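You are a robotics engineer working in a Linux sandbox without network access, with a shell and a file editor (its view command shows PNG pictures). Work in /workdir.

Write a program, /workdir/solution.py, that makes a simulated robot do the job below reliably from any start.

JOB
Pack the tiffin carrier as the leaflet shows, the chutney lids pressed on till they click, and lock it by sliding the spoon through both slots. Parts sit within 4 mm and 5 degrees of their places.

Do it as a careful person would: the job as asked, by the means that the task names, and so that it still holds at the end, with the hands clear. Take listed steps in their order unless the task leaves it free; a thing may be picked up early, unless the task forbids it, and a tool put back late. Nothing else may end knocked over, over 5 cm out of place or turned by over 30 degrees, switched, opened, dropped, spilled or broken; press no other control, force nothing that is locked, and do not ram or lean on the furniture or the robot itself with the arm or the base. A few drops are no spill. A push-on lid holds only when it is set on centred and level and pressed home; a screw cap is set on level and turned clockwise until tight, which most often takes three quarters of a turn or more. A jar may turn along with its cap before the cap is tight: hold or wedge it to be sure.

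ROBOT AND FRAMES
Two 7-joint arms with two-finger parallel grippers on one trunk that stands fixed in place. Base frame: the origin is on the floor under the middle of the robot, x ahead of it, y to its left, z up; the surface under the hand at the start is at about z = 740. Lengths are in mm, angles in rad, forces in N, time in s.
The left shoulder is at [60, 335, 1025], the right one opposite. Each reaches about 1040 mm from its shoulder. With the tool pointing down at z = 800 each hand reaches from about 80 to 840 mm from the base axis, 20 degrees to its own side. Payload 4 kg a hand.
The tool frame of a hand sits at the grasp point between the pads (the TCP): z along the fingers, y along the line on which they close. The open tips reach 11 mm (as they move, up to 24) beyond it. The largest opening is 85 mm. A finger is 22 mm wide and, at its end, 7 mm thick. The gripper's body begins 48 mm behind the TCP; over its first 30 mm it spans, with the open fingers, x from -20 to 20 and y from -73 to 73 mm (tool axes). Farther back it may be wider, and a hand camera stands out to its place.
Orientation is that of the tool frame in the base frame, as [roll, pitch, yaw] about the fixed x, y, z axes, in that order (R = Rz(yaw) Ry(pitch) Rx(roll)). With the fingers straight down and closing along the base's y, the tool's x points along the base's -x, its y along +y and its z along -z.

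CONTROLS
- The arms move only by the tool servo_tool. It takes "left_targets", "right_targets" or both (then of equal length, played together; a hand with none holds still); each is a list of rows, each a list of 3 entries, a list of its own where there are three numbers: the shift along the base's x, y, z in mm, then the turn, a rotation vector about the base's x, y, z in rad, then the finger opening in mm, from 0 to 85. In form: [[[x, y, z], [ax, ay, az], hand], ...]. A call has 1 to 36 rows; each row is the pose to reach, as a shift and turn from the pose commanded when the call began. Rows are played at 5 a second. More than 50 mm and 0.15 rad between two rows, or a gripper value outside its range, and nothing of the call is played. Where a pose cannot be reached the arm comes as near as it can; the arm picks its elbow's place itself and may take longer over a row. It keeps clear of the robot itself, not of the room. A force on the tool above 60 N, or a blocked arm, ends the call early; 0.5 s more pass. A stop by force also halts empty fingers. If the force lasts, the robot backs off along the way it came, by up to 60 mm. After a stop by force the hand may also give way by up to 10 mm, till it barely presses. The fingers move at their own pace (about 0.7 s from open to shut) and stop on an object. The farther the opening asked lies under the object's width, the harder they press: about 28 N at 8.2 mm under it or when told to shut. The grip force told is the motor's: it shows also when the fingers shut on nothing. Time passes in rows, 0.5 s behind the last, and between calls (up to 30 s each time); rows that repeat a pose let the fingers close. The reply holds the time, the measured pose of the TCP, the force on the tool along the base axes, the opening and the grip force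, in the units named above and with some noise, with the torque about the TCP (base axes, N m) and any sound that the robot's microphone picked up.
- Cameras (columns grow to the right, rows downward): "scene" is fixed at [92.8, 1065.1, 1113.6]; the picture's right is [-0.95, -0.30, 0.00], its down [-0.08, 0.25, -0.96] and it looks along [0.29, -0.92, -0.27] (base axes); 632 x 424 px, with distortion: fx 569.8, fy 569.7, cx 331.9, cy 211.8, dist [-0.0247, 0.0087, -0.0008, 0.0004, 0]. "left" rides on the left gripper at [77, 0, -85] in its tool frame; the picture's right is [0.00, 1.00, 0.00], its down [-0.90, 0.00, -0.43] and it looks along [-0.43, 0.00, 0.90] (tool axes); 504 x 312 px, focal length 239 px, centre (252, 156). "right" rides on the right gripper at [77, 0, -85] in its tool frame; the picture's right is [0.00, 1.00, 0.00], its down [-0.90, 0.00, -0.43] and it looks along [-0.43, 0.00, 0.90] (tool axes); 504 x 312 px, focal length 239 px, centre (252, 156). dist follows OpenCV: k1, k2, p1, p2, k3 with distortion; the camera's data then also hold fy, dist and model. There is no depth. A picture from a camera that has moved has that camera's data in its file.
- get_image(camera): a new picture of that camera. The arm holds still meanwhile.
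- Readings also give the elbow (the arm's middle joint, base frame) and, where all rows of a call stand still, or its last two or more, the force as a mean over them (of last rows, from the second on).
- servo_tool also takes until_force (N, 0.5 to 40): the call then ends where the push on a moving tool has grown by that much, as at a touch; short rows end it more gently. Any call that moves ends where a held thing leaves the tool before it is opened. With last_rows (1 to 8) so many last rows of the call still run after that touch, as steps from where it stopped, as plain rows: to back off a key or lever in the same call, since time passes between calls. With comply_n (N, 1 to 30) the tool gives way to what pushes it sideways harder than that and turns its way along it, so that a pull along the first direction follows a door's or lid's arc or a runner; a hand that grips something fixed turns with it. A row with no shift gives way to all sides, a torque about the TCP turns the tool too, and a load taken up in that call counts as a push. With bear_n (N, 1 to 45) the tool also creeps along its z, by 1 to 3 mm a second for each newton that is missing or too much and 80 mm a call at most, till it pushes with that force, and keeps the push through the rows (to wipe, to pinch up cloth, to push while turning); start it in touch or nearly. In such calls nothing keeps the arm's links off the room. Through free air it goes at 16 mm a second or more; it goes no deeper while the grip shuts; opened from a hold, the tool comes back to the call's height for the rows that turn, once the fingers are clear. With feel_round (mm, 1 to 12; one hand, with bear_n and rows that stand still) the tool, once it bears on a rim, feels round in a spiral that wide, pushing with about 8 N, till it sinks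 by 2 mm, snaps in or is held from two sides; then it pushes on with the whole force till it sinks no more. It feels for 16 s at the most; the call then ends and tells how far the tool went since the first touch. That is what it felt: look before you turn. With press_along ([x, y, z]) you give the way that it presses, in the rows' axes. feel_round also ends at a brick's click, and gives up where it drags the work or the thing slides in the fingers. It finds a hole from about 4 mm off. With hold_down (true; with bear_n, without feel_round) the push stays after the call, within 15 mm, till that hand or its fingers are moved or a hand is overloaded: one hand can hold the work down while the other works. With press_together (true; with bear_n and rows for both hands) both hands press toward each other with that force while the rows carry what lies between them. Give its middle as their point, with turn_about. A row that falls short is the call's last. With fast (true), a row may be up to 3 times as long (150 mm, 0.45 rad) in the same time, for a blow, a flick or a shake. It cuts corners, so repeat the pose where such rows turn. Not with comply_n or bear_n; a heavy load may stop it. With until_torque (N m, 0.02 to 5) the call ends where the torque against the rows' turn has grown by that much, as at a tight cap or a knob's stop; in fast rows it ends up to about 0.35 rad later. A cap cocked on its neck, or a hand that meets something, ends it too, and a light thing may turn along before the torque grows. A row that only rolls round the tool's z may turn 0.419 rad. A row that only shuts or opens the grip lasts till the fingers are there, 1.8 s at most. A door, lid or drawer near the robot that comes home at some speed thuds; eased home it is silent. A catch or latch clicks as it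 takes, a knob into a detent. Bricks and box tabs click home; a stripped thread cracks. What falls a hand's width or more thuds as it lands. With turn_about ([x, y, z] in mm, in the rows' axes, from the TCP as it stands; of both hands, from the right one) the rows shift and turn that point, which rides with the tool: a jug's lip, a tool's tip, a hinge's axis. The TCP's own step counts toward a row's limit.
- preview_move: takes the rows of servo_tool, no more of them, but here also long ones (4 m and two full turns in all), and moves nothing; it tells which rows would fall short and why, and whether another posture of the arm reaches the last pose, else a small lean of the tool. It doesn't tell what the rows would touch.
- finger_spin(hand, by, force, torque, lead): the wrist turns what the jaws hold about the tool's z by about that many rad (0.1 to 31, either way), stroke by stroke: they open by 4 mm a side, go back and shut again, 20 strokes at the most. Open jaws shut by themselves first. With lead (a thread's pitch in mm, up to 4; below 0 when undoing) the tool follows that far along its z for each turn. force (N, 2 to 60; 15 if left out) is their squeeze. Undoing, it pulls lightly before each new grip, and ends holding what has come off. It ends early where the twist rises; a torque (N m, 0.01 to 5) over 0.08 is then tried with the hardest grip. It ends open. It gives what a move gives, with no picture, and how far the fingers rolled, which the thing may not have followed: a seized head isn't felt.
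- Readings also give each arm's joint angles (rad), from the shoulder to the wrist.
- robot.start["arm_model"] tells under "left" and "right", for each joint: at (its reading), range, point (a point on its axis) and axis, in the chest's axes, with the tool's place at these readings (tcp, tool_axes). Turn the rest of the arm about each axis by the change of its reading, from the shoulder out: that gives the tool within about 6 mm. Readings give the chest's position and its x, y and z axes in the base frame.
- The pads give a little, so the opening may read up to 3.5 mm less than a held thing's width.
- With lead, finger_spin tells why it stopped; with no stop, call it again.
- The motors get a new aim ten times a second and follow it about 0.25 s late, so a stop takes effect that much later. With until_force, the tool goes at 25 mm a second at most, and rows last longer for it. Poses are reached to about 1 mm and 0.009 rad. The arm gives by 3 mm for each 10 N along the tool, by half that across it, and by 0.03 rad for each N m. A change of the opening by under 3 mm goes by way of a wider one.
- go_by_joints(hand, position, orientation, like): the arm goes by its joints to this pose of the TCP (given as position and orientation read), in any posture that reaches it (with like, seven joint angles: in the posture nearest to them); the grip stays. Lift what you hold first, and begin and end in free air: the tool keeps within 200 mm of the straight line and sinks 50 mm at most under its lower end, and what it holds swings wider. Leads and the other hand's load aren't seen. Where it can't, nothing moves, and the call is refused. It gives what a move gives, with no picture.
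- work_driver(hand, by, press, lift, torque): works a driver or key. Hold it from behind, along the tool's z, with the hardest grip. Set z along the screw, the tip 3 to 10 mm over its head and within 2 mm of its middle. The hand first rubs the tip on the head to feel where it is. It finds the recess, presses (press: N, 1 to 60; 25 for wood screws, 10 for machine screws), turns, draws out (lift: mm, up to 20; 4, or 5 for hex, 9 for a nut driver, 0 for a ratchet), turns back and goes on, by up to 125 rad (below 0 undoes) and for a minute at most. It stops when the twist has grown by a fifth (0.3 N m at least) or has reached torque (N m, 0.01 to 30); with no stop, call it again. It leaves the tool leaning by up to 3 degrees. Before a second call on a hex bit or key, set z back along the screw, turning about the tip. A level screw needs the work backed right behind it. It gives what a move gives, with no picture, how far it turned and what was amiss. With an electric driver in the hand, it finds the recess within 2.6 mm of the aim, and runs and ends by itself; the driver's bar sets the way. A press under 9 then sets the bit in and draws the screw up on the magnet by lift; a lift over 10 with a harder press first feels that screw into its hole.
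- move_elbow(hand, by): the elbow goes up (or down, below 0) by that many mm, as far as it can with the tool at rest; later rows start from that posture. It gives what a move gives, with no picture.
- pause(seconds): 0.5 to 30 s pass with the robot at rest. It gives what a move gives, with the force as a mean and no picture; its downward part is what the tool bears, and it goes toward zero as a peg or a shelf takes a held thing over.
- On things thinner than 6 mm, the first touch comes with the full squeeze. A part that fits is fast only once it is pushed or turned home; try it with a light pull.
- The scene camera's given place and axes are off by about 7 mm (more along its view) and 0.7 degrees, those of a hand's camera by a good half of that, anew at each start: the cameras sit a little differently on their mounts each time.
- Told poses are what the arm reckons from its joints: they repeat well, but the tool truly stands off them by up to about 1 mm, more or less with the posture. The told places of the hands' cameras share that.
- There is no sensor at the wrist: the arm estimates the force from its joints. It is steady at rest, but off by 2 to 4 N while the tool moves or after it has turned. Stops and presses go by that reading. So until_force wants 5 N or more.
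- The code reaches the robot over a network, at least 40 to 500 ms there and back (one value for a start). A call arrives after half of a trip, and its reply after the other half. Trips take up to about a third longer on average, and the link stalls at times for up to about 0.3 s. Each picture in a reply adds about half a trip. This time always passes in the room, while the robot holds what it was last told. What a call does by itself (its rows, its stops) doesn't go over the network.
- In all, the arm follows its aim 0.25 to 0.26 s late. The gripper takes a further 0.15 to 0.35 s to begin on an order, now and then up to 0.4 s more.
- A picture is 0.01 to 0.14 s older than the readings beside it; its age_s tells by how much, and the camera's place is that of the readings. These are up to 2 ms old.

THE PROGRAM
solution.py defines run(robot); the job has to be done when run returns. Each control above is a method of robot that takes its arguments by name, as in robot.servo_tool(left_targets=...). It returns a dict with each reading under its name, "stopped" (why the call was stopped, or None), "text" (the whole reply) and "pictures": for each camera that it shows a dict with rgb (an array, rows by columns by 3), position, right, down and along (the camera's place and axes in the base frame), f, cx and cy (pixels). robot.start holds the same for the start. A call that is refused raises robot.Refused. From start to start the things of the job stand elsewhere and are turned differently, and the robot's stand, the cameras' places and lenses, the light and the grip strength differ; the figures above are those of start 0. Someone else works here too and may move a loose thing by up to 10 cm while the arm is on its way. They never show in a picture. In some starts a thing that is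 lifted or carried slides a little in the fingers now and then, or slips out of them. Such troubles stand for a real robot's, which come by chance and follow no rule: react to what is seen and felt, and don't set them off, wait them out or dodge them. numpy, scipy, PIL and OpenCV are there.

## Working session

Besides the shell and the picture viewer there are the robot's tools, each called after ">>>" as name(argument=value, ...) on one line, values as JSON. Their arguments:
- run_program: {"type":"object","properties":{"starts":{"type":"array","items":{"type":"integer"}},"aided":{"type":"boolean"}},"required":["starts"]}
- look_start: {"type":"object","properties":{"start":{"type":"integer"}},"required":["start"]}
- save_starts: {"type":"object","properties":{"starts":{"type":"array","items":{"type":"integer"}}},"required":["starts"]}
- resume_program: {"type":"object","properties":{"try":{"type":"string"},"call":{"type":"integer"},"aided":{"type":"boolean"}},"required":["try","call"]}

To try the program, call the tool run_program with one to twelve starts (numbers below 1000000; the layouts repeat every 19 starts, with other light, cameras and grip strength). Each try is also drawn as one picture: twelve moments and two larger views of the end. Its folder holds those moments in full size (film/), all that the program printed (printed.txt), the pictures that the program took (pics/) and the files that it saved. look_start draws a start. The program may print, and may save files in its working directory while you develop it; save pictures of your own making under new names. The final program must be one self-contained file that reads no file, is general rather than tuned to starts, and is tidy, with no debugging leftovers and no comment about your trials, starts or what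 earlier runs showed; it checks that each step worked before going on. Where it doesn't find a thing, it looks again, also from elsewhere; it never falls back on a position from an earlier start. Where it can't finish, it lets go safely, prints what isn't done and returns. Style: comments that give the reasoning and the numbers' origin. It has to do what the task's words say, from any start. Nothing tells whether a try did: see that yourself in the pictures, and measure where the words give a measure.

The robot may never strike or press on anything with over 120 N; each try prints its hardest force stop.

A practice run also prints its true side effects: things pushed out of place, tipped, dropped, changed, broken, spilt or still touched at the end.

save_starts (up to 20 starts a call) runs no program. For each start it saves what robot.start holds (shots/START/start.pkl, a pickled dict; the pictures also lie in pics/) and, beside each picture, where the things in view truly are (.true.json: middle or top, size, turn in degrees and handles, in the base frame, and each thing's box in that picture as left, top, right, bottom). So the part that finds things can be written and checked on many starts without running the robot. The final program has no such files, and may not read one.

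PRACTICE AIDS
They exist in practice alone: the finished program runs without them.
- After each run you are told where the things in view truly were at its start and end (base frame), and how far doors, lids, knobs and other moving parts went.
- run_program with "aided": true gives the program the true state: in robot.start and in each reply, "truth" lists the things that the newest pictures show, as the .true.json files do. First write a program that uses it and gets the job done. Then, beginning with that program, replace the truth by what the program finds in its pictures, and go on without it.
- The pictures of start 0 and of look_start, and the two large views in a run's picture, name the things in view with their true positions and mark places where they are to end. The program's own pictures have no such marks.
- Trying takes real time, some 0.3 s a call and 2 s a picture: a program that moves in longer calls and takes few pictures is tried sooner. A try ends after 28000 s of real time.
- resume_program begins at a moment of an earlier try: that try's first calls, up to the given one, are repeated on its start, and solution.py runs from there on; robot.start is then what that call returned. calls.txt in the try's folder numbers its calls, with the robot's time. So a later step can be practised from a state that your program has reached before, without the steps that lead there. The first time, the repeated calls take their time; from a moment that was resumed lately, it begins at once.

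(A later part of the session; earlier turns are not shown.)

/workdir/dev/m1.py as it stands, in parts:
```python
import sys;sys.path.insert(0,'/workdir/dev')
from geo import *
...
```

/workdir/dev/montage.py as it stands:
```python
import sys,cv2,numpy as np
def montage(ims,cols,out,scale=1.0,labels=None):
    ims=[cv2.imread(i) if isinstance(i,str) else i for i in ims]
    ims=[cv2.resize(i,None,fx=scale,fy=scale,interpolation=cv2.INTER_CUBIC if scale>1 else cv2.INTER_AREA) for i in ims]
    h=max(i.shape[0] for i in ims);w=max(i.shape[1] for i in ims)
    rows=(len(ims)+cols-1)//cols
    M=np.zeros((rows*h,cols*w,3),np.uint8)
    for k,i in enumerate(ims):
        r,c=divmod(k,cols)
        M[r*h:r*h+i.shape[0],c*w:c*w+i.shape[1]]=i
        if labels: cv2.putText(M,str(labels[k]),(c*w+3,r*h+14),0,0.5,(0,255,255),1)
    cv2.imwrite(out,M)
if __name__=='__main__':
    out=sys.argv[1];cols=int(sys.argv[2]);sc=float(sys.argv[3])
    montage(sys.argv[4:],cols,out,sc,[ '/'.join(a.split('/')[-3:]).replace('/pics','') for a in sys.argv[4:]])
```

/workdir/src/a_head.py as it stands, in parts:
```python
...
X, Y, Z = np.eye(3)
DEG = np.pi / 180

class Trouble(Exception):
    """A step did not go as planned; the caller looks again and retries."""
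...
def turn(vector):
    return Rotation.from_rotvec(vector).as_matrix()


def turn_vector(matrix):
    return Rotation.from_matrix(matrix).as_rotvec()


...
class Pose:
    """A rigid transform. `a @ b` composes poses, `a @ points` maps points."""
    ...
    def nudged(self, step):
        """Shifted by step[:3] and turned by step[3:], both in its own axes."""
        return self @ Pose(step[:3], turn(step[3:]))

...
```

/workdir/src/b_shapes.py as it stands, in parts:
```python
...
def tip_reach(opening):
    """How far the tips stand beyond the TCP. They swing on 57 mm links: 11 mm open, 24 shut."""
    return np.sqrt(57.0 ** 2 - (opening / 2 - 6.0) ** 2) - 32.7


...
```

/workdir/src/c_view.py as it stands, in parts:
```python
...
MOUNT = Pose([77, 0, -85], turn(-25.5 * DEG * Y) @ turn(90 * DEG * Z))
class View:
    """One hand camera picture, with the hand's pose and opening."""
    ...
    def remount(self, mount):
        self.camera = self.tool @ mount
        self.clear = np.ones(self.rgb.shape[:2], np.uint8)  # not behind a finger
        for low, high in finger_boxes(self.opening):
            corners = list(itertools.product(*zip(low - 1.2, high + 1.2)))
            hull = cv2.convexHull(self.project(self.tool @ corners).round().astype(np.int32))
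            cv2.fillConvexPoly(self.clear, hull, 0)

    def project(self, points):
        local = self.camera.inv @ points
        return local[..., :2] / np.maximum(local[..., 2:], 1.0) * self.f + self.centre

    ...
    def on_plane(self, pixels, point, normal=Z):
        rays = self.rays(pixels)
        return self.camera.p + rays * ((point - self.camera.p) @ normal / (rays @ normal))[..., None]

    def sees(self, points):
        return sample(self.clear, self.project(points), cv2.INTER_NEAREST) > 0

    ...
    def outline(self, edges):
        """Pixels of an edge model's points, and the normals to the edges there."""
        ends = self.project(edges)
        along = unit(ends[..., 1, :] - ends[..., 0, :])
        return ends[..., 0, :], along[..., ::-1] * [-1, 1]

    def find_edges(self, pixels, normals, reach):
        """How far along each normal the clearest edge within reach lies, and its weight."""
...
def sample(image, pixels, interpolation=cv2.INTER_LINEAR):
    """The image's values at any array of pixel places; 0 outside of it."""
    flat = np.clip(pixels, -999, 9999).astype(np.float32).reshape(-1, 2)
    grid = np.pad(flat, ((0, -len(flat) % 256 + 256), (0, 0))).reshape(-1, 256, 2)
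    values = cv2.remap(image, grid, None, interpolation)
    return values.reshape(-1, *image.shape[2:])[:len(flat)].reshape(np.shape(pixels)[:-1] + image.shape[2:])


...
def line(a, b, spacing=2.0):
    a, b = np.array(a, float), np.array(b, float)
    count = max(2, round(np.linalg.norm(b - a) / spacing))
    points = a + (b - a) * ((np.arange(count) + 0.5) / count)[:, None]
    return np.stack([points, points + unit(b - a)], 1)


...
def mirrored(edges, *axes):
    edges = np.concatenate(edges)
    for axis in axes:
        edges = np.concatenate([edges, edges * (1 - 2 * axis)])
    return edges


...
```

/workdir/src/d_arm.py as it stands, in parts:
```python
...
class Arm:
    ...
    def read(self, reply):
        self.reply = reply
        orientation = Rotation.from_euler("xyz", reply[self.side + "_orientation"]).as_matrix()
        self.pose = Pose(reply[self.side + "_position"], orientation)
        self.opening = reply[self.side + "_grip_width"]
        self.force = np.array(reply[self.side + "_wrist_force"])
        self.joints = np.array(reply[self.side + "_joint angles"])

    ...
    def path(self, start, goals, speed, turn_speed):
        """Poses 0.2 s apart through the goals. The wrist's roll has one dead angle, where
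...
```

View /workdir/tmp/a.png

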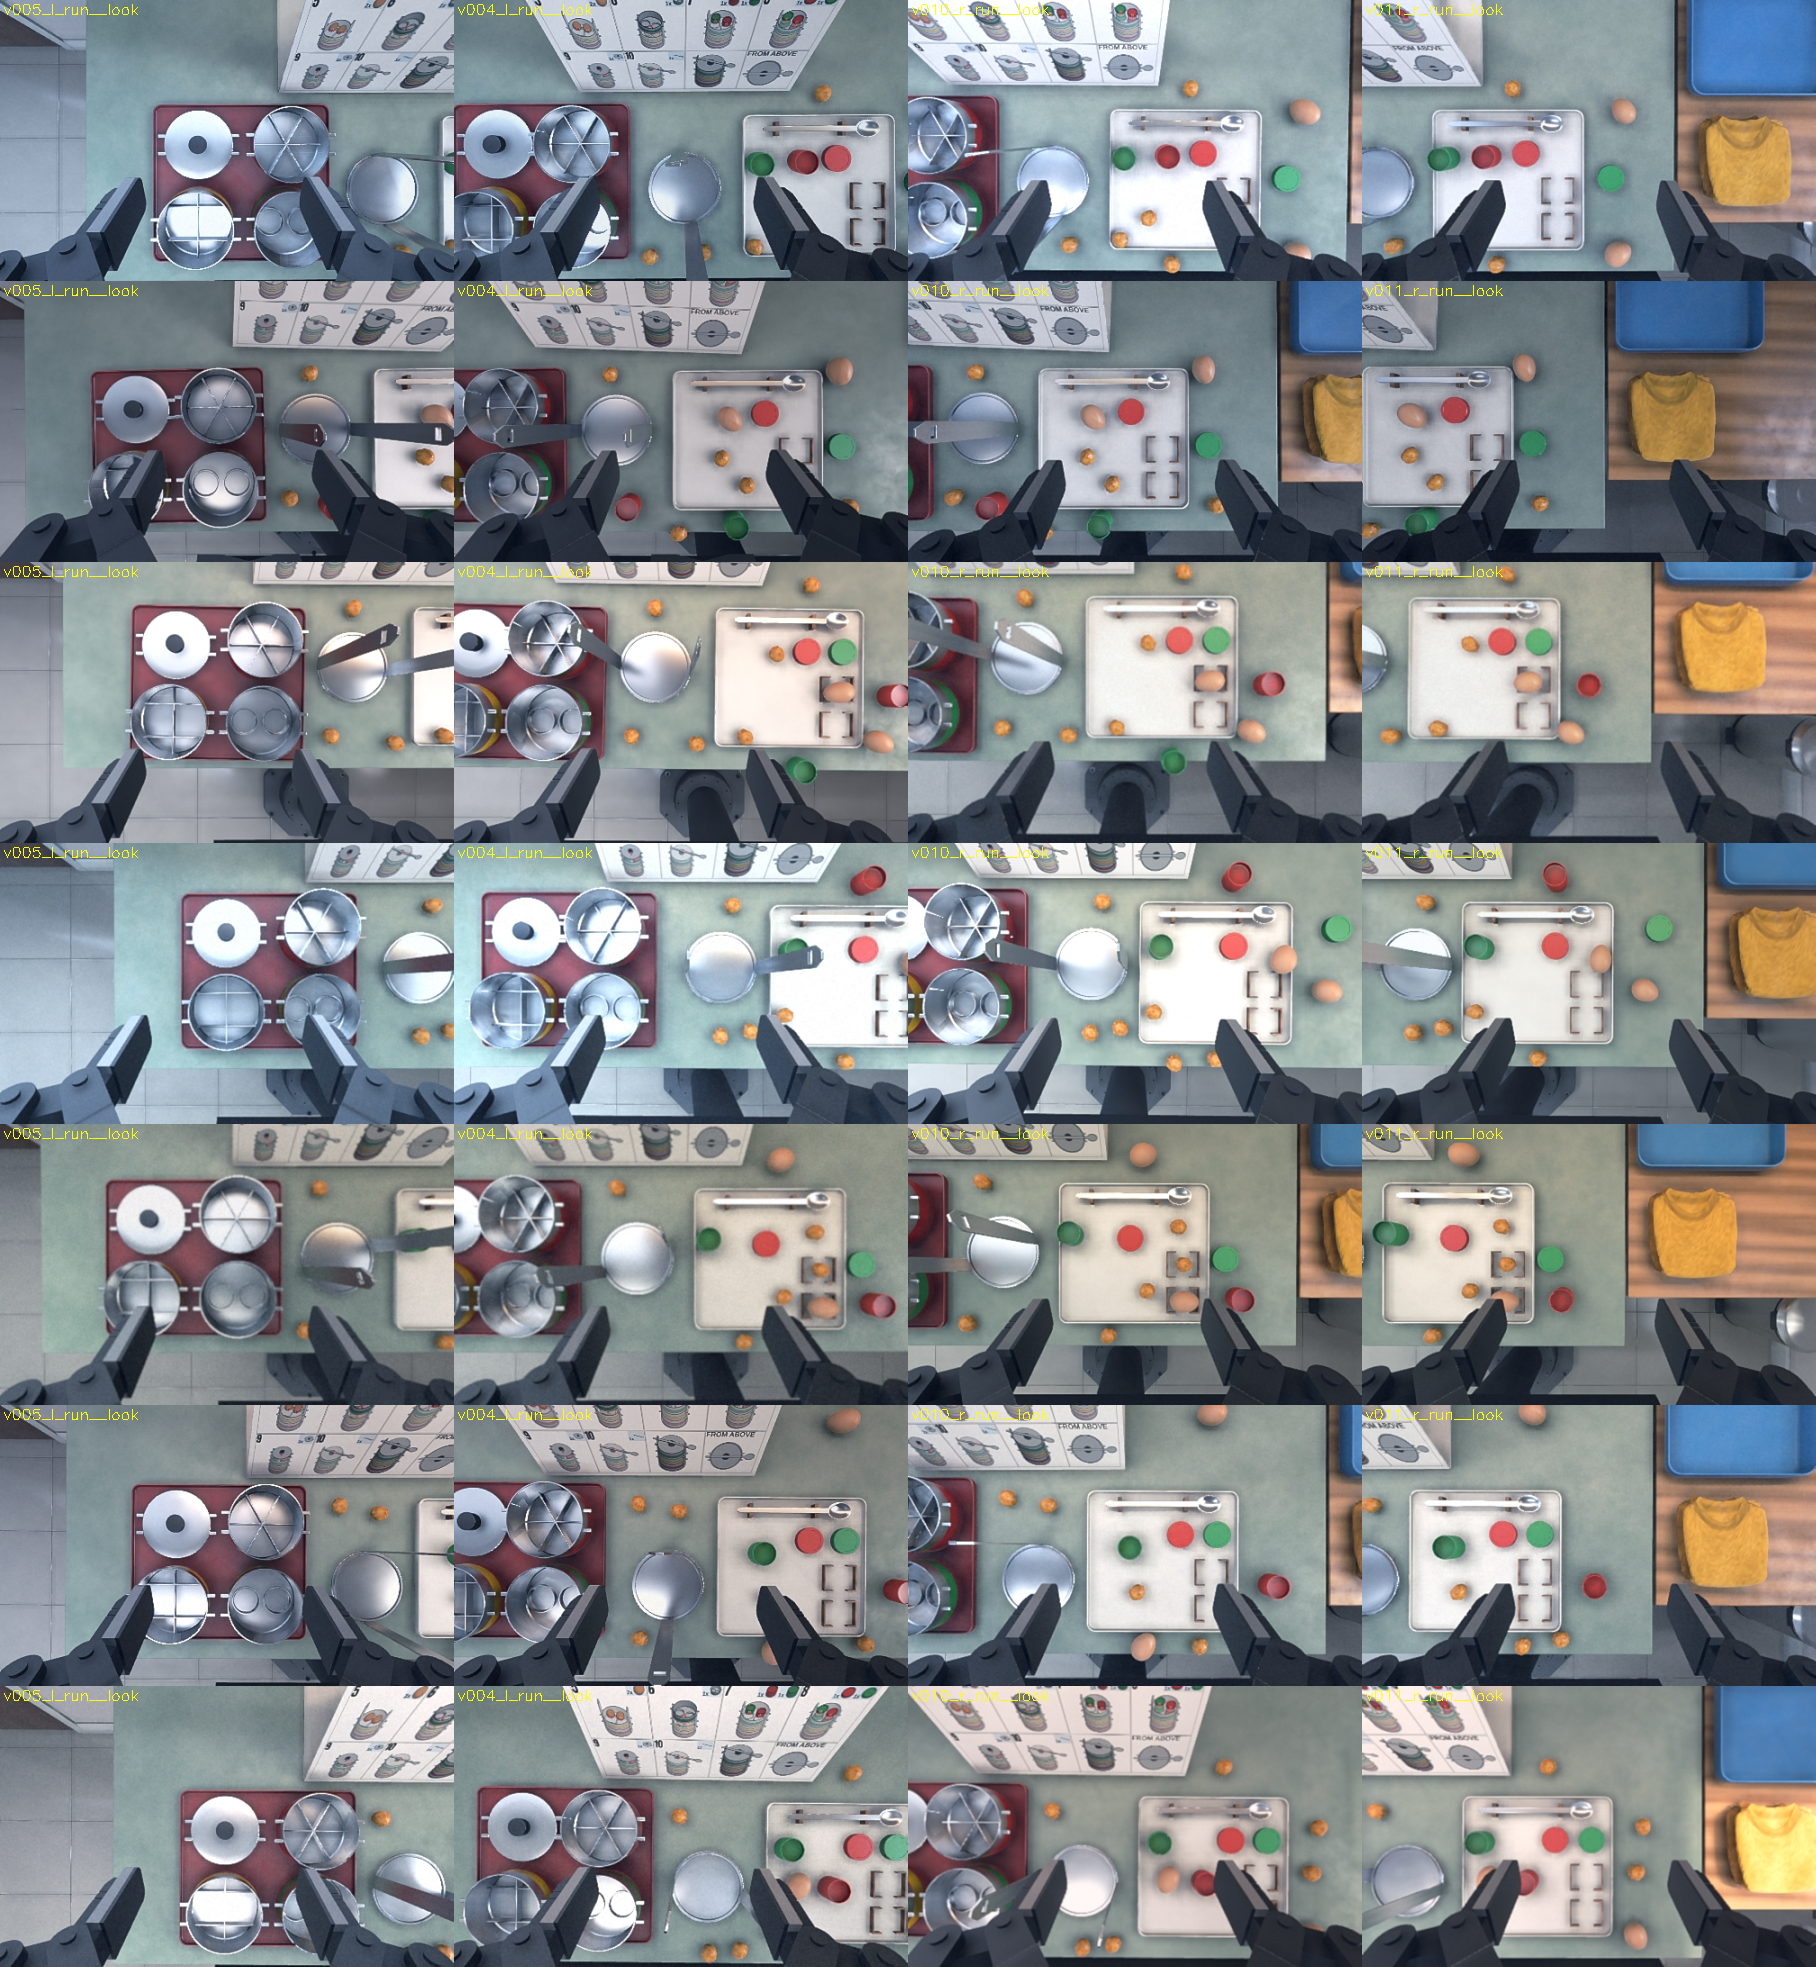

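```bash
cd /workdir && cat > src/e_calibrate.py <<'EOF'
# ---------------------------------------------------------------- camera calibration

def leaflet_pose(foot_x, yaw, lean=30 * DEG):
    """The leaning sheet: x is its normal, y runs along its foot, z up its face."""
    return Pose([foot_x, 150, TABLE], turn(Z * yaw) @ turn(Y * lean))


def sheet_points(sheet, cells, pitch):
    """Base frame places of the cells of a flattened picture of the sheet."""
    return sheet @ (cells[..., :1] * pitch * Y - 450 * Y + cells[..., 1:] * pitch * Z)


def flatten(view, sheet, pitch):
    """The sheet's plane as seen square on, evened in brightness, and which part of it shows."""
    cells = np.dstack(np.meshgrid(np.arange(900 // pitch), np.arange(300 // pitch)))
    points = sheet_points(sheet, cells, pitch)
    grey = cv2.GaussianBlur(sample(view.rgb.mean(2), view.project(points)), (0, 0), 1)
    mean = cv2.GaussianBlur(grey, (0, 0), 12 / pitch)
    shown = cv2.erode(view.sees(points).astype(np.uint8), np.ones((9, 9)), borderValue=0)
    return np.clip((grey - mean) / (mean + 10), -0.5, 0.5), shown


def find_leaflet(views):
    """The plane on which the print looks the same from all views."""
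    def agreement(sheet):
        flats = [flatten(view, sheet, 4) for view in views]
        return sum((a * b)[m & n > 0].sum() / np.sqrt((a * a)[m & n > 0].sum() * (b * b)[m & n > 0].sum() + 100)
                   for (a, m), (b, n) in itertools.combinations(flats, 2))

    foot = max(range(450, 850, 12), key=lambda x: agreement(leaflet_pose(x, 0)))
    return max((leaflet_pose(foot + dx, yaw * DEG) for dx in (-12, -6, 0, 6, 12) for yaw in range(-6, 7, 3)),
               key=agreement)


def match_print(views, sheet, far):
    """Corners of the print seen in two views: (view, pixels, view, pixels) for each pair."""
    pitch, window, matches = 1.5, (17, 17), []
    flats = [flatten(view, sheet, pitch) for view in views]
    flats = [(view, (128 + 250 * flat).astype(np.uint8), shown) for view, (flat, shown) in zip(views, flats)]
    for (one, a, m), (two, b, n) in itertools.combinations(flats, 2):
        corners = cv2.goodFeaturesToTrack(a, 60, 0.05, 12, mask=cv2.erode(m & n, np.ones((11, 11))))
        if corners is None:
            continue
        corners = corners.reshape(-1, 2)
        moved = cv2.calcOpticalFlowPyrLK(a, b, corners, None, winSize=window, maxLevel=2 if far else 1)[0]
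        good = np.array([np.linalg.norm(p - q) < (15 if far else 3) and cv2.matchTemplate(
            cv2.getRectSubPix(a, window, p), cv2.getRectSubPix(b, window, q), cv2.TM_CCOEFF_NORMED)[0, 0] > 0.9
            for p, q in zip(corners, moved)])
        if good.sum() > 3:
            matches.append((one, one.project(sheet_points(sheet, corners[good], pitch)),
                            two, two.project(sheet_points(sheet, moved[good], pitch))))
    return matches


def pad_edges(opening):
    """The edges of the pads that stand out against the background."""
    half, tip = opening / 2, tip_reach(opening)
    return mirrored([line((11, half + 1.5, tip), (11, half + 6, tip), 1),
                     line((-9, half, tip), (9, half, tip)),
                     line((-11, half, tip - 25), (-11, half, tip - 3)),
                     line((11, half + 7.5, tip - 15), (11, half + 7.5, tip - 3))], Y)


def calibrate(views, sheet):
    """The camera's true mount, and the leaflet's plane.

    The stated mount is off by several mm and half a degree. The print, seen as the hand
    turns, fixes the camera's axes; the pads in its picture fix its place on the hand.
    """
    slack = np.array([4, 4, 6, 0.01, 0.01, 0.01, 20, 0.05, 0.05])
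    state = np.zeros(9)
    pads = pad_edges(np.mean([view.opening for view in views]))

    def unpack(state):
        s = state * slack
        return MOUNT.nudged(s[:6]), sheet.nudged([s[6], 0, 0, 0, s[7], s[8]])

    def errors(state):
        mount, plane = unpack(state)
        for view in views:
            view.camera = view.tool @ mount
        misses = np.concatenate([one.on_plane(a, plane.p, plane.R[:, 0]) - two.on_plane(b, plane.p, plane.R[:, 0])
                                 for one, a, two, b in matches]) @ plane.R[:, 1:]
        pad_misses = ((views[0].project(views[0].tool @ pads[:, 0]) - pad_pixels) * normals).sum(1)
        return np.r_[misses.ravel(), pad_misses * pad_weight, state]

    for reach, pad_weight in ((12, 0.3), (6, 1), (3, PADW), (2, PADW)):
        mount, plane = unpack(state)
        for view in views:
            view.remount(mount)
        matches = match_print(views, plane, far=reach > 6)
        if sum(len(match[1]) for match in matches) < 30:
            raise Trouble("the leaflet's print can't be made out")
        pixels, normals = views[0].outline(views[0].tool @ pads)
        gaps = np.median([view.find_edges(pixels, normals, reach)[0] for view in views], axis=0)
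        pad_pixels = pixels + normals * gaps[:, None]
        fit = least_squares(errors, state, loss="soft_l1", f_scale=0.5)
        state = fit.x
    mount, plane = unpack(state)
    for view in views:
        view.remount(mount)
    DBG.update(fit=fit, state=state * slack, n=len(pads), pad_pixels=pad_pixels, normals=normals, matches=matches)
    return mount, plane


EOF
sed -i 's/^DEG = np.pi \/ 180/DEG = np.pi \/ 180\nTABLE = 740.0/' src/a_head.py
cat > dev/lib.py <<'EOF'
import glob,pickle,sys,time,os
DBG={};PADW=3
for _f in sorted(glob.glob('/workdir/src/[a-y]_*.py')): exec(compile(open(_f).read(),_f,'exec'))
np.set_printoptions(precision=2,suppress=True,linewidth=200)
sys.path.insert(0,'/workdir/dev')
from montage import montage
def load(f,mount=None):
    d=pickle.load(open(f,'rb'));v=View(d,Pose(d['tp'],d['tR']),d['w'],mount or Pose(d['mp'],d['mR']));v.d=d;v.name=f.split('/')[-1][:-4];v.side=d['side'];return v
def loadall(pat): return [load(f) for f in sorted(glob.glob(pat))]
def overlay(v,sets,scale=3,box=None,gamma=1):
    im=cv2.resize(v.rgb[...,::-1],None,fx=scale,fy=scale,interpolation=cv2.INTER_CUBIC).clip(0,255)
    im=(255*(im/255)**gamma).astype(np.uint8).copy()
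    cols=[(0,0,255),(0,255,0),(255,0,255),(0,255,255),(255,255,0),(255,0,0)]
    allp=[]
    for k,P in enumerate(sets):
        P=np.asarray(P,float)
        if P.ndim==3: P=P[:,0]
        uv=v.project(P) if P.shape[-1]==3 else P
        allp.append(uv.reshape(-1,2))
        for u in uv.reshape(-1,2):
            if abs(u).max()<3000: cv2.circle(im,tuple((((u+.5)*scale-.5)*16).astype(int).tolist()),12,cols[k%6],-1,cv2.LINE_AA,4)
    if box=='auto':
        a=np.concatenate(allp);lo=np.clip(a.min(0)-15,0,[490,300]);hi=np.clip(a.max(0)+15,lo+10,[504,312]);box=[*lo,*hi]
    if box is not None: b=(np.array(box)*scale).astype(int);im=im[b[1]:b[3],b[0]:b[2]]
    return im
def tiles(ims,cols,out,size=400,labels=None):
    o=[]
    w,h=(size,size) if np.isscalar(size) else size
    for k,im in enumerate(ims):
        s=min(w/im.shape[1],h/im.shape[0]);r=cv2.resize(im,None,fx=s,fy=s,interpolation=cv2.INTER_AREA if s<1 else cv2.INTER_CUBIC)[:h,:w]
        t=np.zeros((h,w,3),np.uint8);t[:r.shape[0],:r.shape[1]]=r
        if labels: cv2.putText(t,str(labels[k]),(2,12),0,.42,(0,255,255))
        o.append(t)
    while len(o)%cols:o.append(o[0]*0)
    cv2.imwrite(out,np.vstack([np.hstack(o[i:i+cols]) for i in range(0,len(o),cols)]))
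EOF
cat > dev/t_cal.py <<'EOF'
exec(open('/workdir/dev/lib.py').read())
out={}
for s in (0,21,24,25,27,29,31,35):
  sheet=None
  for h in 'lr':
    vs=loadall(f'runs/007_start{s}/v*_{h}_*.pkl');t=time.time()
    if sheet is None: sheet=find_leaflet(vs[:4])
    t1=time.time()-t
    for PADW in (0.01,3):
        m,pl=calibrate(vs,sheet)
        f=DBG['fit'].fun;n=DBG['n']
        print(s,h,PADW,DBG['state'][:6]*[1,1,1,1e3,1e3,1e3],pl.p[0].round(1),(pl.yaw/DEG).round(2),(pl.tilt/DEG).round(2),len(f),np.median(abs(f[:-9-n])).round(2),(f[-9-n:-9].std()/PADW).round(2),round(t1,1),round(time.time()-t,1))
        out[s,h,PADW]=dict(p=m.p,R=m.R,pp=DBG['pad_pixels'],nn=DBG['normals'],w=np.mean([v.opening for v in vs]),sheet=(pl.p,pl.R))
pickle.dump(out,open('dev/cal7.pkl','wb'))
EOF
python dev/t_cal.py
```

```text
0 l 0.01 [2.65 1.29 2.42 5.24 0.68 5.95] 574.5 0.02 30.05 1511 0.25 0.87 1.7 3.3
0 l 3 [2.19 0.45 2.64 3.58 1.85 6.16] 574.6 -0.08 30.2 1513 0.25 0.84 1.7 4.6
0 r 0.01 [ 4.7  -2.27  2.35 -7.7  -1.2  -2.97] 574.9 0.13 29.95 1217 0.25 0.91 0.0 2.0
0 r 3 [ 4.47 -2.62  1.88 -9.06 -0.59 -2.87] 574.3 0.24 30.04 1237 0.25 0.8 0.0 3.5
21 l 0.01 [-5.93  4.47 -3.25  1.53 -6.71  7.24] 618.0 -2.17 29.85 1337 0.24 0.89 1.1 2.8
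21 l 3 [-5.86  3.42 -3.13 -0.4  -6.83  7.16] 618.3 -2.17 30.08 1339 0.24 0.91 1.1 4.3
21 r 0.01 [-3.2  -0.09 -0.69  4.16 -1.59 -0.04] 617.8 -2.12 29.96 955 0.42 0.82 0.0 1.0
21 r 3 [-2.93 -1.12 -0.47  2.37 -2.15 -0.48] 617.8 -1.84 30.16 957 0.43 0.92 0.0 2.4
24 l 0.01 [ 1.52  0.63  7.49 -1.38 -6.97  2.26] 678.3 0.01 30.05 875 0.18 1.03 1.7 2.8
24 l 3 [ 0.82 -1.4   7.85 -4.86 -5.48  2.58] 678.8 -0.12 30.47 877 0.23 0.99 1.7 4.0
24 r 0.01 [ 0.87  8.72 -1.03  2.14 -7.8  16.79] 649.6 -0.93 30.03 705 0.2 1.36 0.0 1.4
24 r 3 [-1.18 -0.24 -0.35  2.54  2.52 -3.02] 689.0 -0.4 29.55 707 0.25 0.97 0.0 2.6
25 l 0.01 [ 3.57 -4.67 -4.03  1.59  8.21 -5.38] 712.4 0.1 29.96 907 0.27 0.79 1.4 2.7
25 l 3 [ 3.05 -6.24 -3.82 -0.86  9.14 -4.88] 712.8 -0.02 30.26 923 0.29 0.64 1.4 4.3
25 r 0.01 [ 2.62  7.67  1.53  0.72 -3.48 11.49] 675.2 -0.11 30.42 663 0.2 2.12 0.0 2.0
25 r 3 [ 1.79 -0.89  1.61  1.48  3.45 -3.68] 718.7 0.15 29.91 699 0.21 0.9 0.0 3.5
27 l 0.01 [-0.2   1.02  1.64 -6.69  0.97 -2.17] 685.6 -0.25 30.26 861 0.35 1.06 1.6 3.1
27 l 3 [-0.35  1.46  0.87 -6.73  1.14 -1.88] 684.8 -0.25 30.16 873 0.34 0.96 1.6 4.1
27 r 0.01 [-1.02  2.04  2.98  2.78 -7.55 -5.18] 683.4 -0.01 30.02 815 0.27 0.88 0.0 1.2
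27 r 3 [-1.08  1.05  2.93  0.95 -7.46 -5.01] 683.6 0.09 30.22 817 0.27 0.99 0.0 2.7
29 l 0.01 [-3.31 -2.88  1.64 -1.75  0.92  2.44] 673.4 -0.01 30.28 1055 0.33 0.94 1.1 2.4
29 l 3 [-2.96 -2.95  1.82 -1.68  0.28  2.07] 673.6 0.02 30.28 1077 0.35 1.09 1.1 3.9
29 r 0.01 [ 3.59  0.86 -2.9  -4.73  4.91  0.43] 669.9 0.46 30.29 817 0.23 0.99 0.0 1.1
29 r 3 [ 3.85  0.02 -1.6  -4.86  4.79 -0.89] 671.4 0.54 30.35 789 0.26 1.02 0.0 2.2
31 l 0.01 [-2.21 -1.68 -1.13  1.63  7.97 -6.64] 615.8 0.45 29.93 1385 0.18 0.86 1.5 3.0
31 l 3 [-2.18 -2.5  -1.22 -0.11  7.89 -6.62] 615.8 0.42 30.08 1389 0.19 0.97 1.5 4.7
31 r 0.01 [-1.49  0.28  1.95  6.02  2.18 -6.67] 619.6 0.29 29.82 1063 0.42 0.98 0.0 1.3
31 r 3 [-1.77 -0.43  1.62  4.28  2.74 -6.62] 619.3 0.5 29.97 1063 0.4 0.81 0.0 2.3
35 l 0.01 [ 3.25 -2.39  0.69 -5.33  2.94 -7.89] 570.3 -0.07 30.05 1327 0.19 0.78 1.2 3.3
35 l 3 [ 2.94 -3.49  0.86 -7.63  3.7  -7.68] 570.3 -0.23 30.25 1325 0.2 0.76 1.2 4.9
35 r 0.01 [-4.24  2.31 -4.08  1.46  4.31 -3.81] 569.2 -0.32 30.07 1361 0.27 1.07 0.0 1.1
35 r 3 [-3.92  1.44 -3.29  0.4   3.41 -4.06] 569.7 -0.25 30.2 1323 0.29 0.72 0.0 2.7
```

```bash
cd /workdir && cat > dev/t_pad.py <<'EOF'
exec(open('/workdir/dev/lib.py').read())
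C=pickle.load(open('dev/cal7.pkl','rb'));ims=[];G=[]
for (s,h,w),c in C.items():
    if w>1 or (s,h) in((24,'r'),(25,'r')): continue
    vs=[load(f,Pose(c['p'],c['R'])) for f in sorted(glob.glob(f'runs/007_start{s}/v*_{h}_*.pkl'))]
    v=vs[0];E=pad_edges(c['w']);px,n=v.outline(v.tool@E)
    g=((c['pp']-px)*n).sum(1);G.append(g);print(s,h,[round(u.opening,2) for u in vs])
    if len(ims)<6:
        v=vs[4];ims.append(overlay(v,[px,c['pp']],8,[90,185,190,285],.6));ims.append(overlay(v,[px,c['pp']],8,[314,185,414,285],.6))
G=np.array(G);n=G.shape[1]//2
print(np.median(G,0).reshape(2,n));print(G.std(0).reshape(2,n))
tiles(ims,3,'tmp/a.png',600)
EOF
python dev/t_pad.py
```

```text
0 l [85.2, 85.2, 85.2, 85.2, 85.2, 85.2]
0 r [85.2, 85.2, 85.2, 85.2, 85.2, 85.2]
21 l [85.1, 85.1, 85.1, 85.1, 85.1, 85.1]
21 r [85.1, 85.1, 85.1, 85.1, 85.1, 85.1]
24 l [85.2, 85.2, 85.2, 85.2, 85.2, 85.2]
25 l [85.3, 85.3, 85.3, 85.3, 85.3, 85.3]
27 l [85.2, 85.2, 85.2, 85.2, 85.2, 85.2]
27 r [85.2, 85.2, 85.2, 85.2, 85.2, 85.2]
29 l [85.0, 85.0, 85.0, 85.0, 85.0, 85.0]
29 r [85.0, 85.0, 85.0, 85.0, 85.0, 85.0]
31 l [85.1, 85.1, 85.1, 85.1, 85.1, 85.1]
31 r [85.1, 85.1, 85.1, 85.1, 85.1, 85.1]
35 l [85.3, 85.3, 85.3, 85.3, 85.3, 85.3]
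35 r [85.3, 85.3, 85.3, 85.3, 85.3, 85.3]
[[ 0.76  0.7   0.83  0.95  0.44  0.07  0.04  0.1   0.04  0.07  0.15  0.02  0.58  0.65  0.58  0.65  0.55  0.57  0.57  0.56  0.59  0.57  0.49  0.59 -1.01 -0.57 -1.05 -1.29 -1.3  -1.3 ]
 [-1.38 -1.15 -0.95 -1.28 -0.12  0.12  0.21  0.15  0.21  0.11  0.25  0.17 -0.53 -0.44 -0.37 -0.38 -0.43 -0.34 -0.38 -0.42 -0.28 -0.37 -0.38 -0.45  0.79  0.32  1.27  1.29  1.26  1.33]]
[[0.78 0.66 0.69 0.61 0.52 0.73 0.75 0.81 0.77 0.84 0.84 0.84 0.8  0.47 0.46 0.44 0.47 0.44 0.42 0.43 0.39 0.39 0.38 0.38 0.75 0.63 0.73 0.57 0.49 0.55]
 [0.93 1.01 0.8  0.77 0.85 0.89 0.91 0.91 0.91 0.89 0.92 0.93 0.99 0.92 0.93 0.87 0.98 1.02 0.98 0.98 0.91 0.92 0.92 0.87 0.97 0.81 0.79 0.68 0.67 0.67]]
```

View /workdir/tmp/a.png

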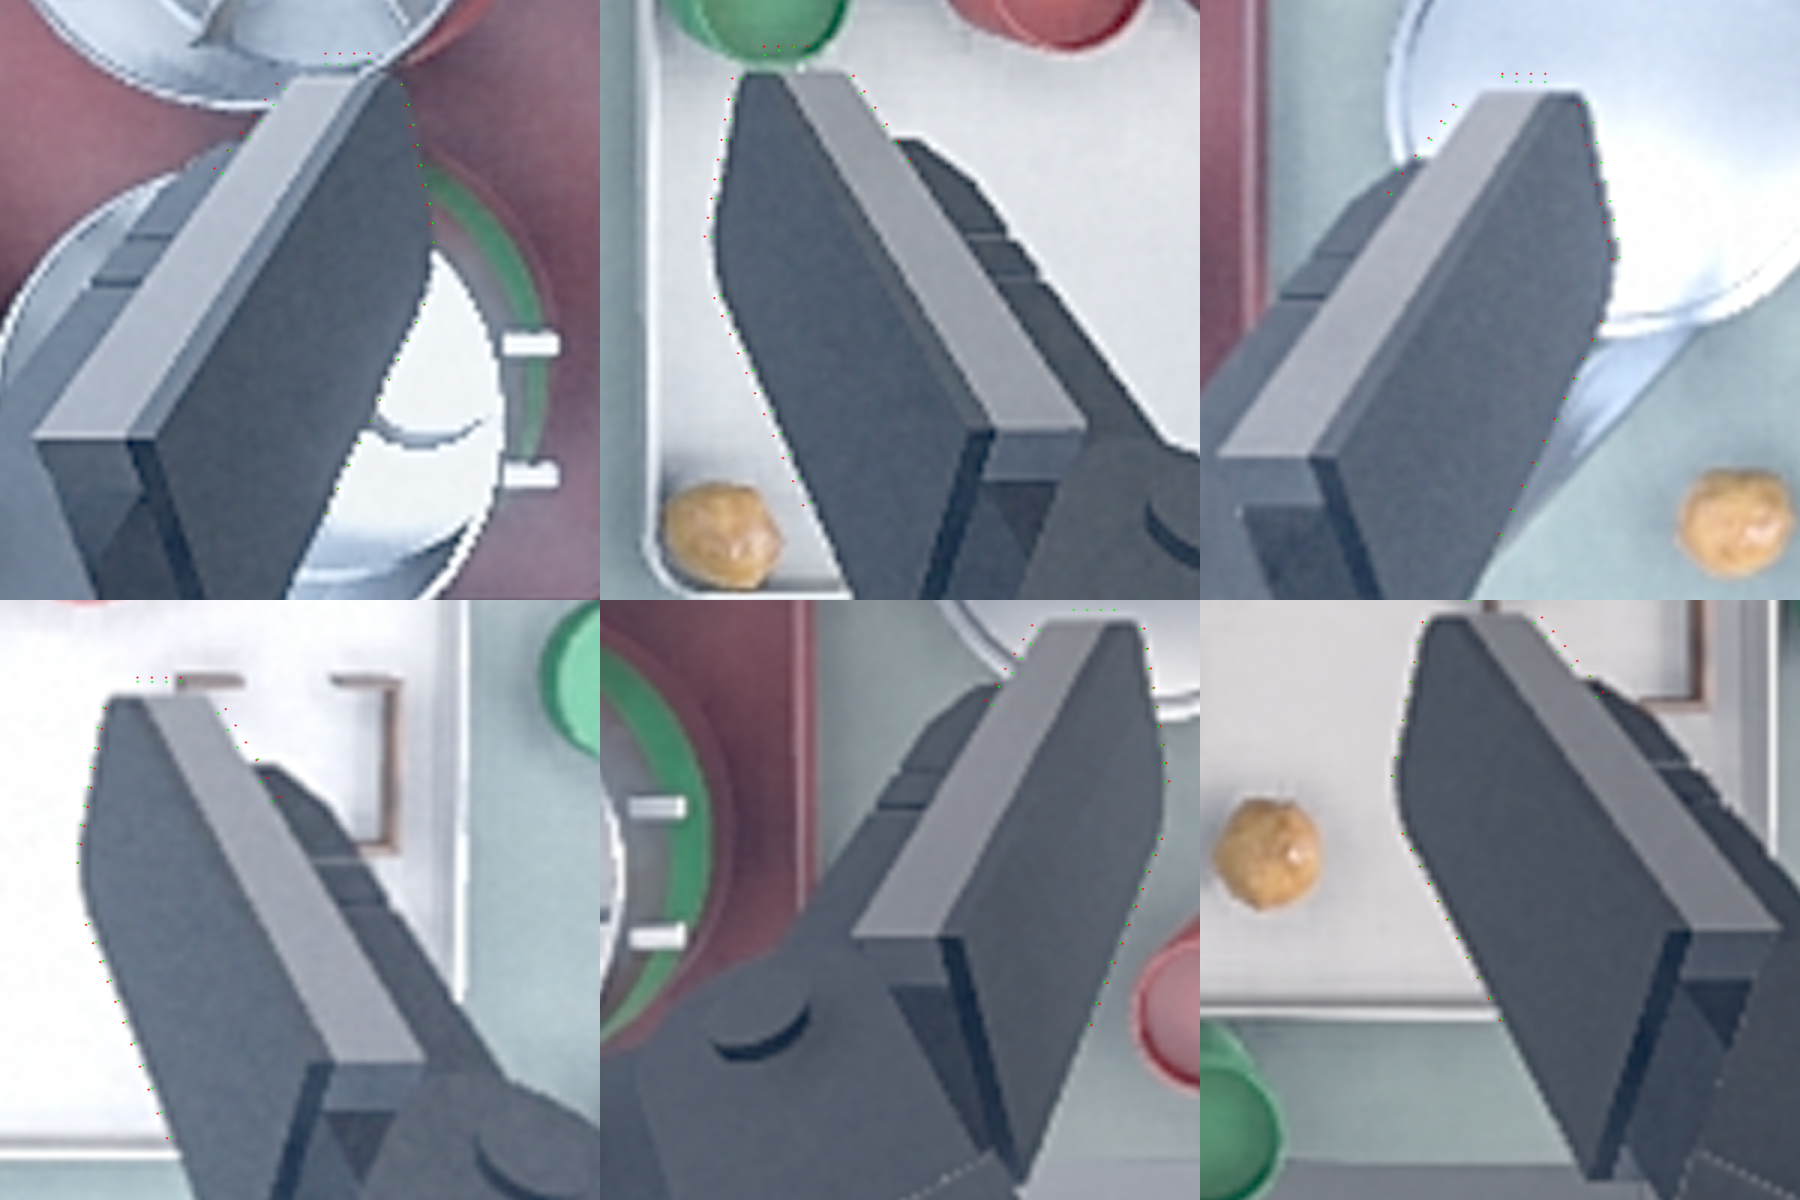

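```bash
cd /workdir && cat > dev/t_pad2.py <<'EOF'
exec(open('/workdir/dev/lib.py').read())
C=pickle.load(open('dev/cal7.pkl','rb'))
P=np.array([1.3,0,0,7.0,37.5])
def pad_edges(opening,P_=None):
    a,b,c,d,e=P if P_ is None else P_
    half, tip = opening / 2, tip_reach(opening)
    return mirrored([line((11-a, half + 1.5, tip-a), (11-a, half + 5.5, tip-a), 0.5),
                     line((-6, half+b, tip), (6, half+b, tip)),
                     line((-11+c, half+b, tip - 25), (-11+c, half+b, tip - 6)),
                     line((11, half + d, tip - 13), (11, half + d, tip - 5)),
                     line((11, half + 2, tip-e), (11, half + 6, tip-e), 1)], Y)
for it in range(2):
  S=[]
  for (s,h,w),c in C.items():
    if w<1: continue
    vs=loadall(f'runs/007_start{s}/v*_{h}_*.pkl');sheet=Pose(*C[s,'l',3]['sheet'])
    m,pl=calibrate(vs,sheet);f=DBG['fit'].fun;n=DBG['n']
    print(s,h,DBG['state'][:6]*[1,1,1,1e3,1e3,1e3],pl.p[0].round(1),(pl.yaw/DEG).round(2),(pl.tilt/DEG).round(2),np.median(abs(f[:-9-n])).round(2),(f[-9-n:-9].std()/PADW).round(2))
    v=vs[0];w=v.opening
    JP=np.array([((v.project(v.tool@pad_edges(w,P+.01*e)[:,0])-v.project(v.tool@pad_edges(w)[:,0]))*DBG['normals']).sum(1)/.01 for e in np.eye(5)]).T*PADW
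    wt=(1+(f/.5)**2)**-.25
    J=DBG['fit'].jac/((1+(f/.5)**2)**-.75)[:,None]
    B=np.zeros((len(f),5));B[-9-n:-9]=JP
    J=J*wt[:,None];B=B*wt[:,None];r=f*wt
    B=B-J@np.linalg.lstsq(J,B,rcond=None)[0];S.append((B,r))
  B=np.vstack([b for b,r in S]);r=np.concatenate([r for b,r in S])
  P=P-np.linalg.solve(B.T@B+np.eye(5),B.T@r);print(P)
EOF
python dev/t_pad2.py
```

```text
0 l [2.25 1.55 2.57 5.95 1.64 6.04] 574.6 0.02 30.0 0.24 0.38
0 r [ 4.36 -1.88  1.4  -7.94 -0.29 -2.77] 574.1 0.12 29.92 0.27 0.49
21 l [-5.84  4.7  -3.03  2.26 -6.85  7.12] 618.2 -2.15 29.81 0.24 0.34
21 r [-2.87  0.25 -0.51  4.99 -2.35  0.15] 617.9 -2.22 29.86 0.43 0.4
24 l [ 0.8  -0.28  7.85 -2.78 -5.44  2.62] 678.6 -0.09 30.24 0.2 0.37
24 r [-1.    0.81 -0.32  3.19  1.63 -1.17] 685.8 -0.58 29.55 0.23 0.35
25 l [ 3.09 -5.4  -3.83  0.54  9.09 -4.97] 712.6 0.04 30.13 0.29 0.35
25 r [ 1.97  0.08  1.74  2.12  2.58 -2.07] 715.5 0.03 29.93 0.2 0.49
27 l [-0.27  2.93  0.66 -4.22  0.92 -1.73] 684.1 -0.04 29.92 0.36 0.39
27 r [-1.07  2.29  3.03  3.32 -7.41 -5.22] 683.5 -0.08 29.96 0.27 0.36
29 l [-2.88 -1.53  1.86  0.99  0.06  2.04] 673.4 0.07 29.99 0.31 0.59
29 r [ 3.92  1.31 -1.54 -2.51  4.44 -0.13] 671.3 0.19 30.12 0.26 0.4
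31 l [-2.15 -1.21 -1.28  2.43  7.8  -6.59] 615.6 0.48 29.84 0.18 0.35
31 r [-1.83  0.79  1.54  6.67  2.87 -6.16] 619.4 0.19 29.73 0.42 0.5
35 l [ 2.91 -2.44  0.82 -5.33  3.72 -7.77] 570.3 -0.09 30.07 0.19 0.31
35 r [-3.98  1.98 -3.31  1.6   3.59 -3.95] 569.9 -0.32 30.09 0.28 0.42
[ 1.3   0.03  0.3   6.79 37.27]
0 l [2.24 1.41 2.56 5.6  1.69 5.99] 574.6 0.01 30.02 0.24 0.18
0 r [ 4.34 -2.1   1.12 -8.81 -0.22 -2.82] 573.6 0.19 29.99 0.28 0.18
21 l [-5.84  4.48 -3.2   1.64 -6.86  7.09] 618.1 -2.15 29.85 0.24 0.15
21 r [-2.87  0.01 -0.6   4.36 -2.32  0.04] 617.7 -2.12 29.92 0.43 0.19
24 l [ 0.8  -0.47  7.78 -3.24 -5.4   2.44] 678.6 -0.1 30.26 0.2 0.11
24 r [-0.98  0.66 -0.4   2.75  1.42 -0.68] 685.6 -0.5 29.59 0.24 0.13
25 l [ 3.1  -5.64 -3.92  0.05  9.03 -4.82] 712.5 0.02 30.18 0.28 0.14
25 r [ 1.98 -0.12  1.67  1.36  2.39 -1.6 ] 714.4 0.13 30.05 0.2 0.31
27 l [-0.29  2.75  0.56 -4.68  0.9  -1.52] 684.1 -0.06 29.91 0.35 0.18
27 r [-1.07  2.07  2.9   2.77 -7.39 -5.27] 683.3 -0.01 30.02 0.26 0.14
29 l [-2.85 -1.66  1.75  0.65  0.01  2.03] 673.4 0.07 30.03 0.32 0.38
29 r [ 3.91  1.17 -1.62 -2.89  4.44 -0.09] 671.1 0.23 30.13 0.25 0.23
31 l [-2.18 -1.36 -1.4   1.98  7.83 -6.55] 615.5 0.46 29.86 0.18 0.12
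31 r [-1.88  0.58  1.47  6.13  2.94 -6.1 ] 619.2 0.29 29.8 0.42 0.35
35 l [ 2.9  -2.65  0.78 -5.88  3.75 -7.75] 570.3 -0.11 30.09 0.19 0.12
35 r [-3.95  1.83 -3.33  1.2   3.49 -3.93] 569.8 -0.29 30.11 0.29 0.25
[ 1.31  0.03  0.34  6.73 37.22]
```

```bash
cd /workdir && cat > dev/t3.py <<'EOF'
exec(open('/workdir/dev/lib.py').read())
for s,h in ((21,'r'),(31,'r'),(24,'r'),(31,'l')):
    for v in loadall(f'runs/007_start{s}/v*_{h}_*.pkl'):
        d=v.d;M=np.array([d['right'],d['down'],d['along']]).T
        print(s,h,d['position']-v.camera.p,turn_vector(M@v.camera.R.T)*1000,turn_vector(v.camera.R.T@M)*1000,d['age_s'],d['right'],d['q'])
EOF
python dev/t3.py
```

```text
21 r [ 0.67 -0.14  0.12] [-0.83  0.51 -1.74] [ 1.67 -0.82  0.72] 0.102 [-0.82  0.32 -0.47] [ 0.53  0.13 -0.15  1.87  0.23  0.42 -2.63]
21 r [ 0.38 -0.43  0.24] [-0.87 -0.59 -2.57] [1.8  1.04 1.84] 0.077 [-0.07 -0.88 -0.47] [ 0.3   0.15 -0.42  1.87  0.36  0.43 -1.19]
21 r [ 0.63 -0.28  0.29] [-0.27  0.41 -0.33] [-0.51 -0.27  0.13] 0.093 [ 0.82 -0.32  0.47] [-0.01  0.19 -0.79  1.86  0.55  0.46  0.22]
21 r [ 0.68 -0.31  0.44] [-0.9  -0.72 -1.47] [-1.39 -1.23 -0.22] 0.106 [0.08 0.88 0.47] [-0.24  0.29 -1.13  1.85  0.85  0.57  1.53]
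21 r [ 0.53 -0.59 -0.1 ] [-1.16  0.35 -0.52] [-0.35  1.17  0.51] 0.099 [ 0.   -1.    0.01] [ 0.41  0.23 -0.58  1.66  0.56  1.09 -1.18]
21 r [ 0.44 -0.47  0.3 ] [ 0.15 -0.16 -1.46] [ 0.15 -0.16  1.46] 0.095 [-0. -1.  0.] [-0.07 -0.13 -0.16  1.99  0.03  0.84 -0.11]
31 r [ 0.47 -0.4   0.75] [-0.65  1.12  0.86] [0.49 1.48 0.03] 0.076 [-0.82  0.33 -0.47] [ 0.53  0.13 -0.15  1.88  0.25  0.41 -2.67]
31 r [ 0.14 -0.37  0.39] [ 0.34 -0.32 -0.05] [ 0.28 -0.38 -0.05] 0.102 [-0.07 -0.88 -0.47] [ 0.31  0.15 -0.42  1.87  0.39  0.44 -1.22]
31 r [ 0.07 -0.65  0.61] [ 1.44 -0.47 -1.34] [0.7  0.14 1.89] 0.095 [ 0.82 -0.32  0.47] [ 0.04  0.19 -0.74  1.85  0.54  0.47  0.23]
31 r [ 0.3  -0.82  0.65] [1.25 1.05 1.  ] [1.48 0.91 0.81] 0.087 [0.07 0.88 0.47] [-0.25  0.29 -1.14  1.86  0.85  0.56  1.54]
31 r [-0.09 -0.6   0.57] [ 0.97  0.14 -0.52] [-0.14 -0.97  0.53] 0.086 [ 0. -1. -0.] [ 0.4   0.23 -0.59  1.66  0.56  1.08 -1.18]
31 r [ 0.33 -0.54  0.6 ] [1.44 1.44 0.55] [-1.44 -1.44 -0.55] 0.106 [ 0. -1.  0.] [-0.08 -0.13 -0.17  2.    0.03  0.83 -0.11]
24 r [0.   0.8  0.62] [2.19 1.18 0.96] [-1.87  1.07  1.56] 0.088 [-0.82  0.32 -0.48] [ 0.5   0.13 -0.19  1.87  0.28  0.42 -2.69]
24 r [-0.22  0.91  0.19] [2.62 0.79 1.71] [-1.7  -2.65 -0.72] 0.082 [-0.08 -0.88 -0.47] [ 0.26  0.15 -0.47  1.86  0.4   0.44 -1.23]
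24 r [0.05 0.86 0.63] [ 2.3   0.45 -0.06] [ 1.72 -1.12  1.13] 0.072 [ 0.82 -0.32  0.47] [-0.04  0.21 -0.83  1.86  0.59  0.48  0.18]
24 r [0.14 1.07 0.79] [1.9  0.62 1.22] [1.26 1.57 1.2 ] 0.083 [0.07 0.88 0.48] [-0.27  0.31 -1.19  1.86  0.9   0.58  1.49]
24 r [-0.07  0.4   0.4 ] [3.13 0.17 0.82] [-0.15 -3.13 -0.81] 0.075 [ 0.01 -1.    0.  ] [ 0.39  0.24 -0.61  1.66  0.57  1.09 -1.18]
24 r [-0.33  0.86  0.3 ] [ 1.43 -0.64  1.6 ] [ 0.62 -1.43 -1.61] 0.092 [-0.   -1.   -0.01] [-0.09 -0.13 -0.18  1.99  0.01  0.83 -0.1 ]
31 l [1.2 1.9 0.1] [ 0.9   1.02 -1.41] [ 1.2  -0.16  1.54] 0.104 [-0.33  0.82 -0.47] [-0.05 -0.14 -0.25  2.13 -0.17  0.42  2.53]
31 l [ 0.92  1.65 -0.34] [ 1.12  0.9  -0.28] [-1.13  0.13  0.92] 0.106 [-0.69 -0.54 -0.47] [-0.43 -0.15 -0.57  2.13 -0.36  0.43  1.16]
31 l [ 0.98  1.28 -0.19] [ 0.56  0.68 -0.25] [-0.49 -0.76  0.11] 0.108 [ 0.33 -0.82  0.47] [-0.85 -0.22 -0.88  2.12 -0.62  0.51 -0.15]
31 l [ 1.02  1.42 -0.18] [ 1.75  0.72 -0.02] [ 1.59 -0.47  0.91] 0.1 [0.69 0.55 0.48] [-1.25 -0.4  -1.04  2.12 -0.99  0.72 -1.36]
31 l [ 0.86  1.79 -0.17] [0.8  0.85 0.89] [-0.84 -0.8  -0.89] 0.108 [ 0. -1.  0.] [-1.34 -0.3  -1.63  1.8  -0.2   0.91 -0.27]
31 l [ 0.99  1.34 -0.17] [ 1.46 -0.36  0.31] [ 0.36 -1.46 -0.31] 0.076 [ 0. -1. -0.] [-0.99 -0.05 -0.55  1.92 -0.27  0.87  0.58]
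```

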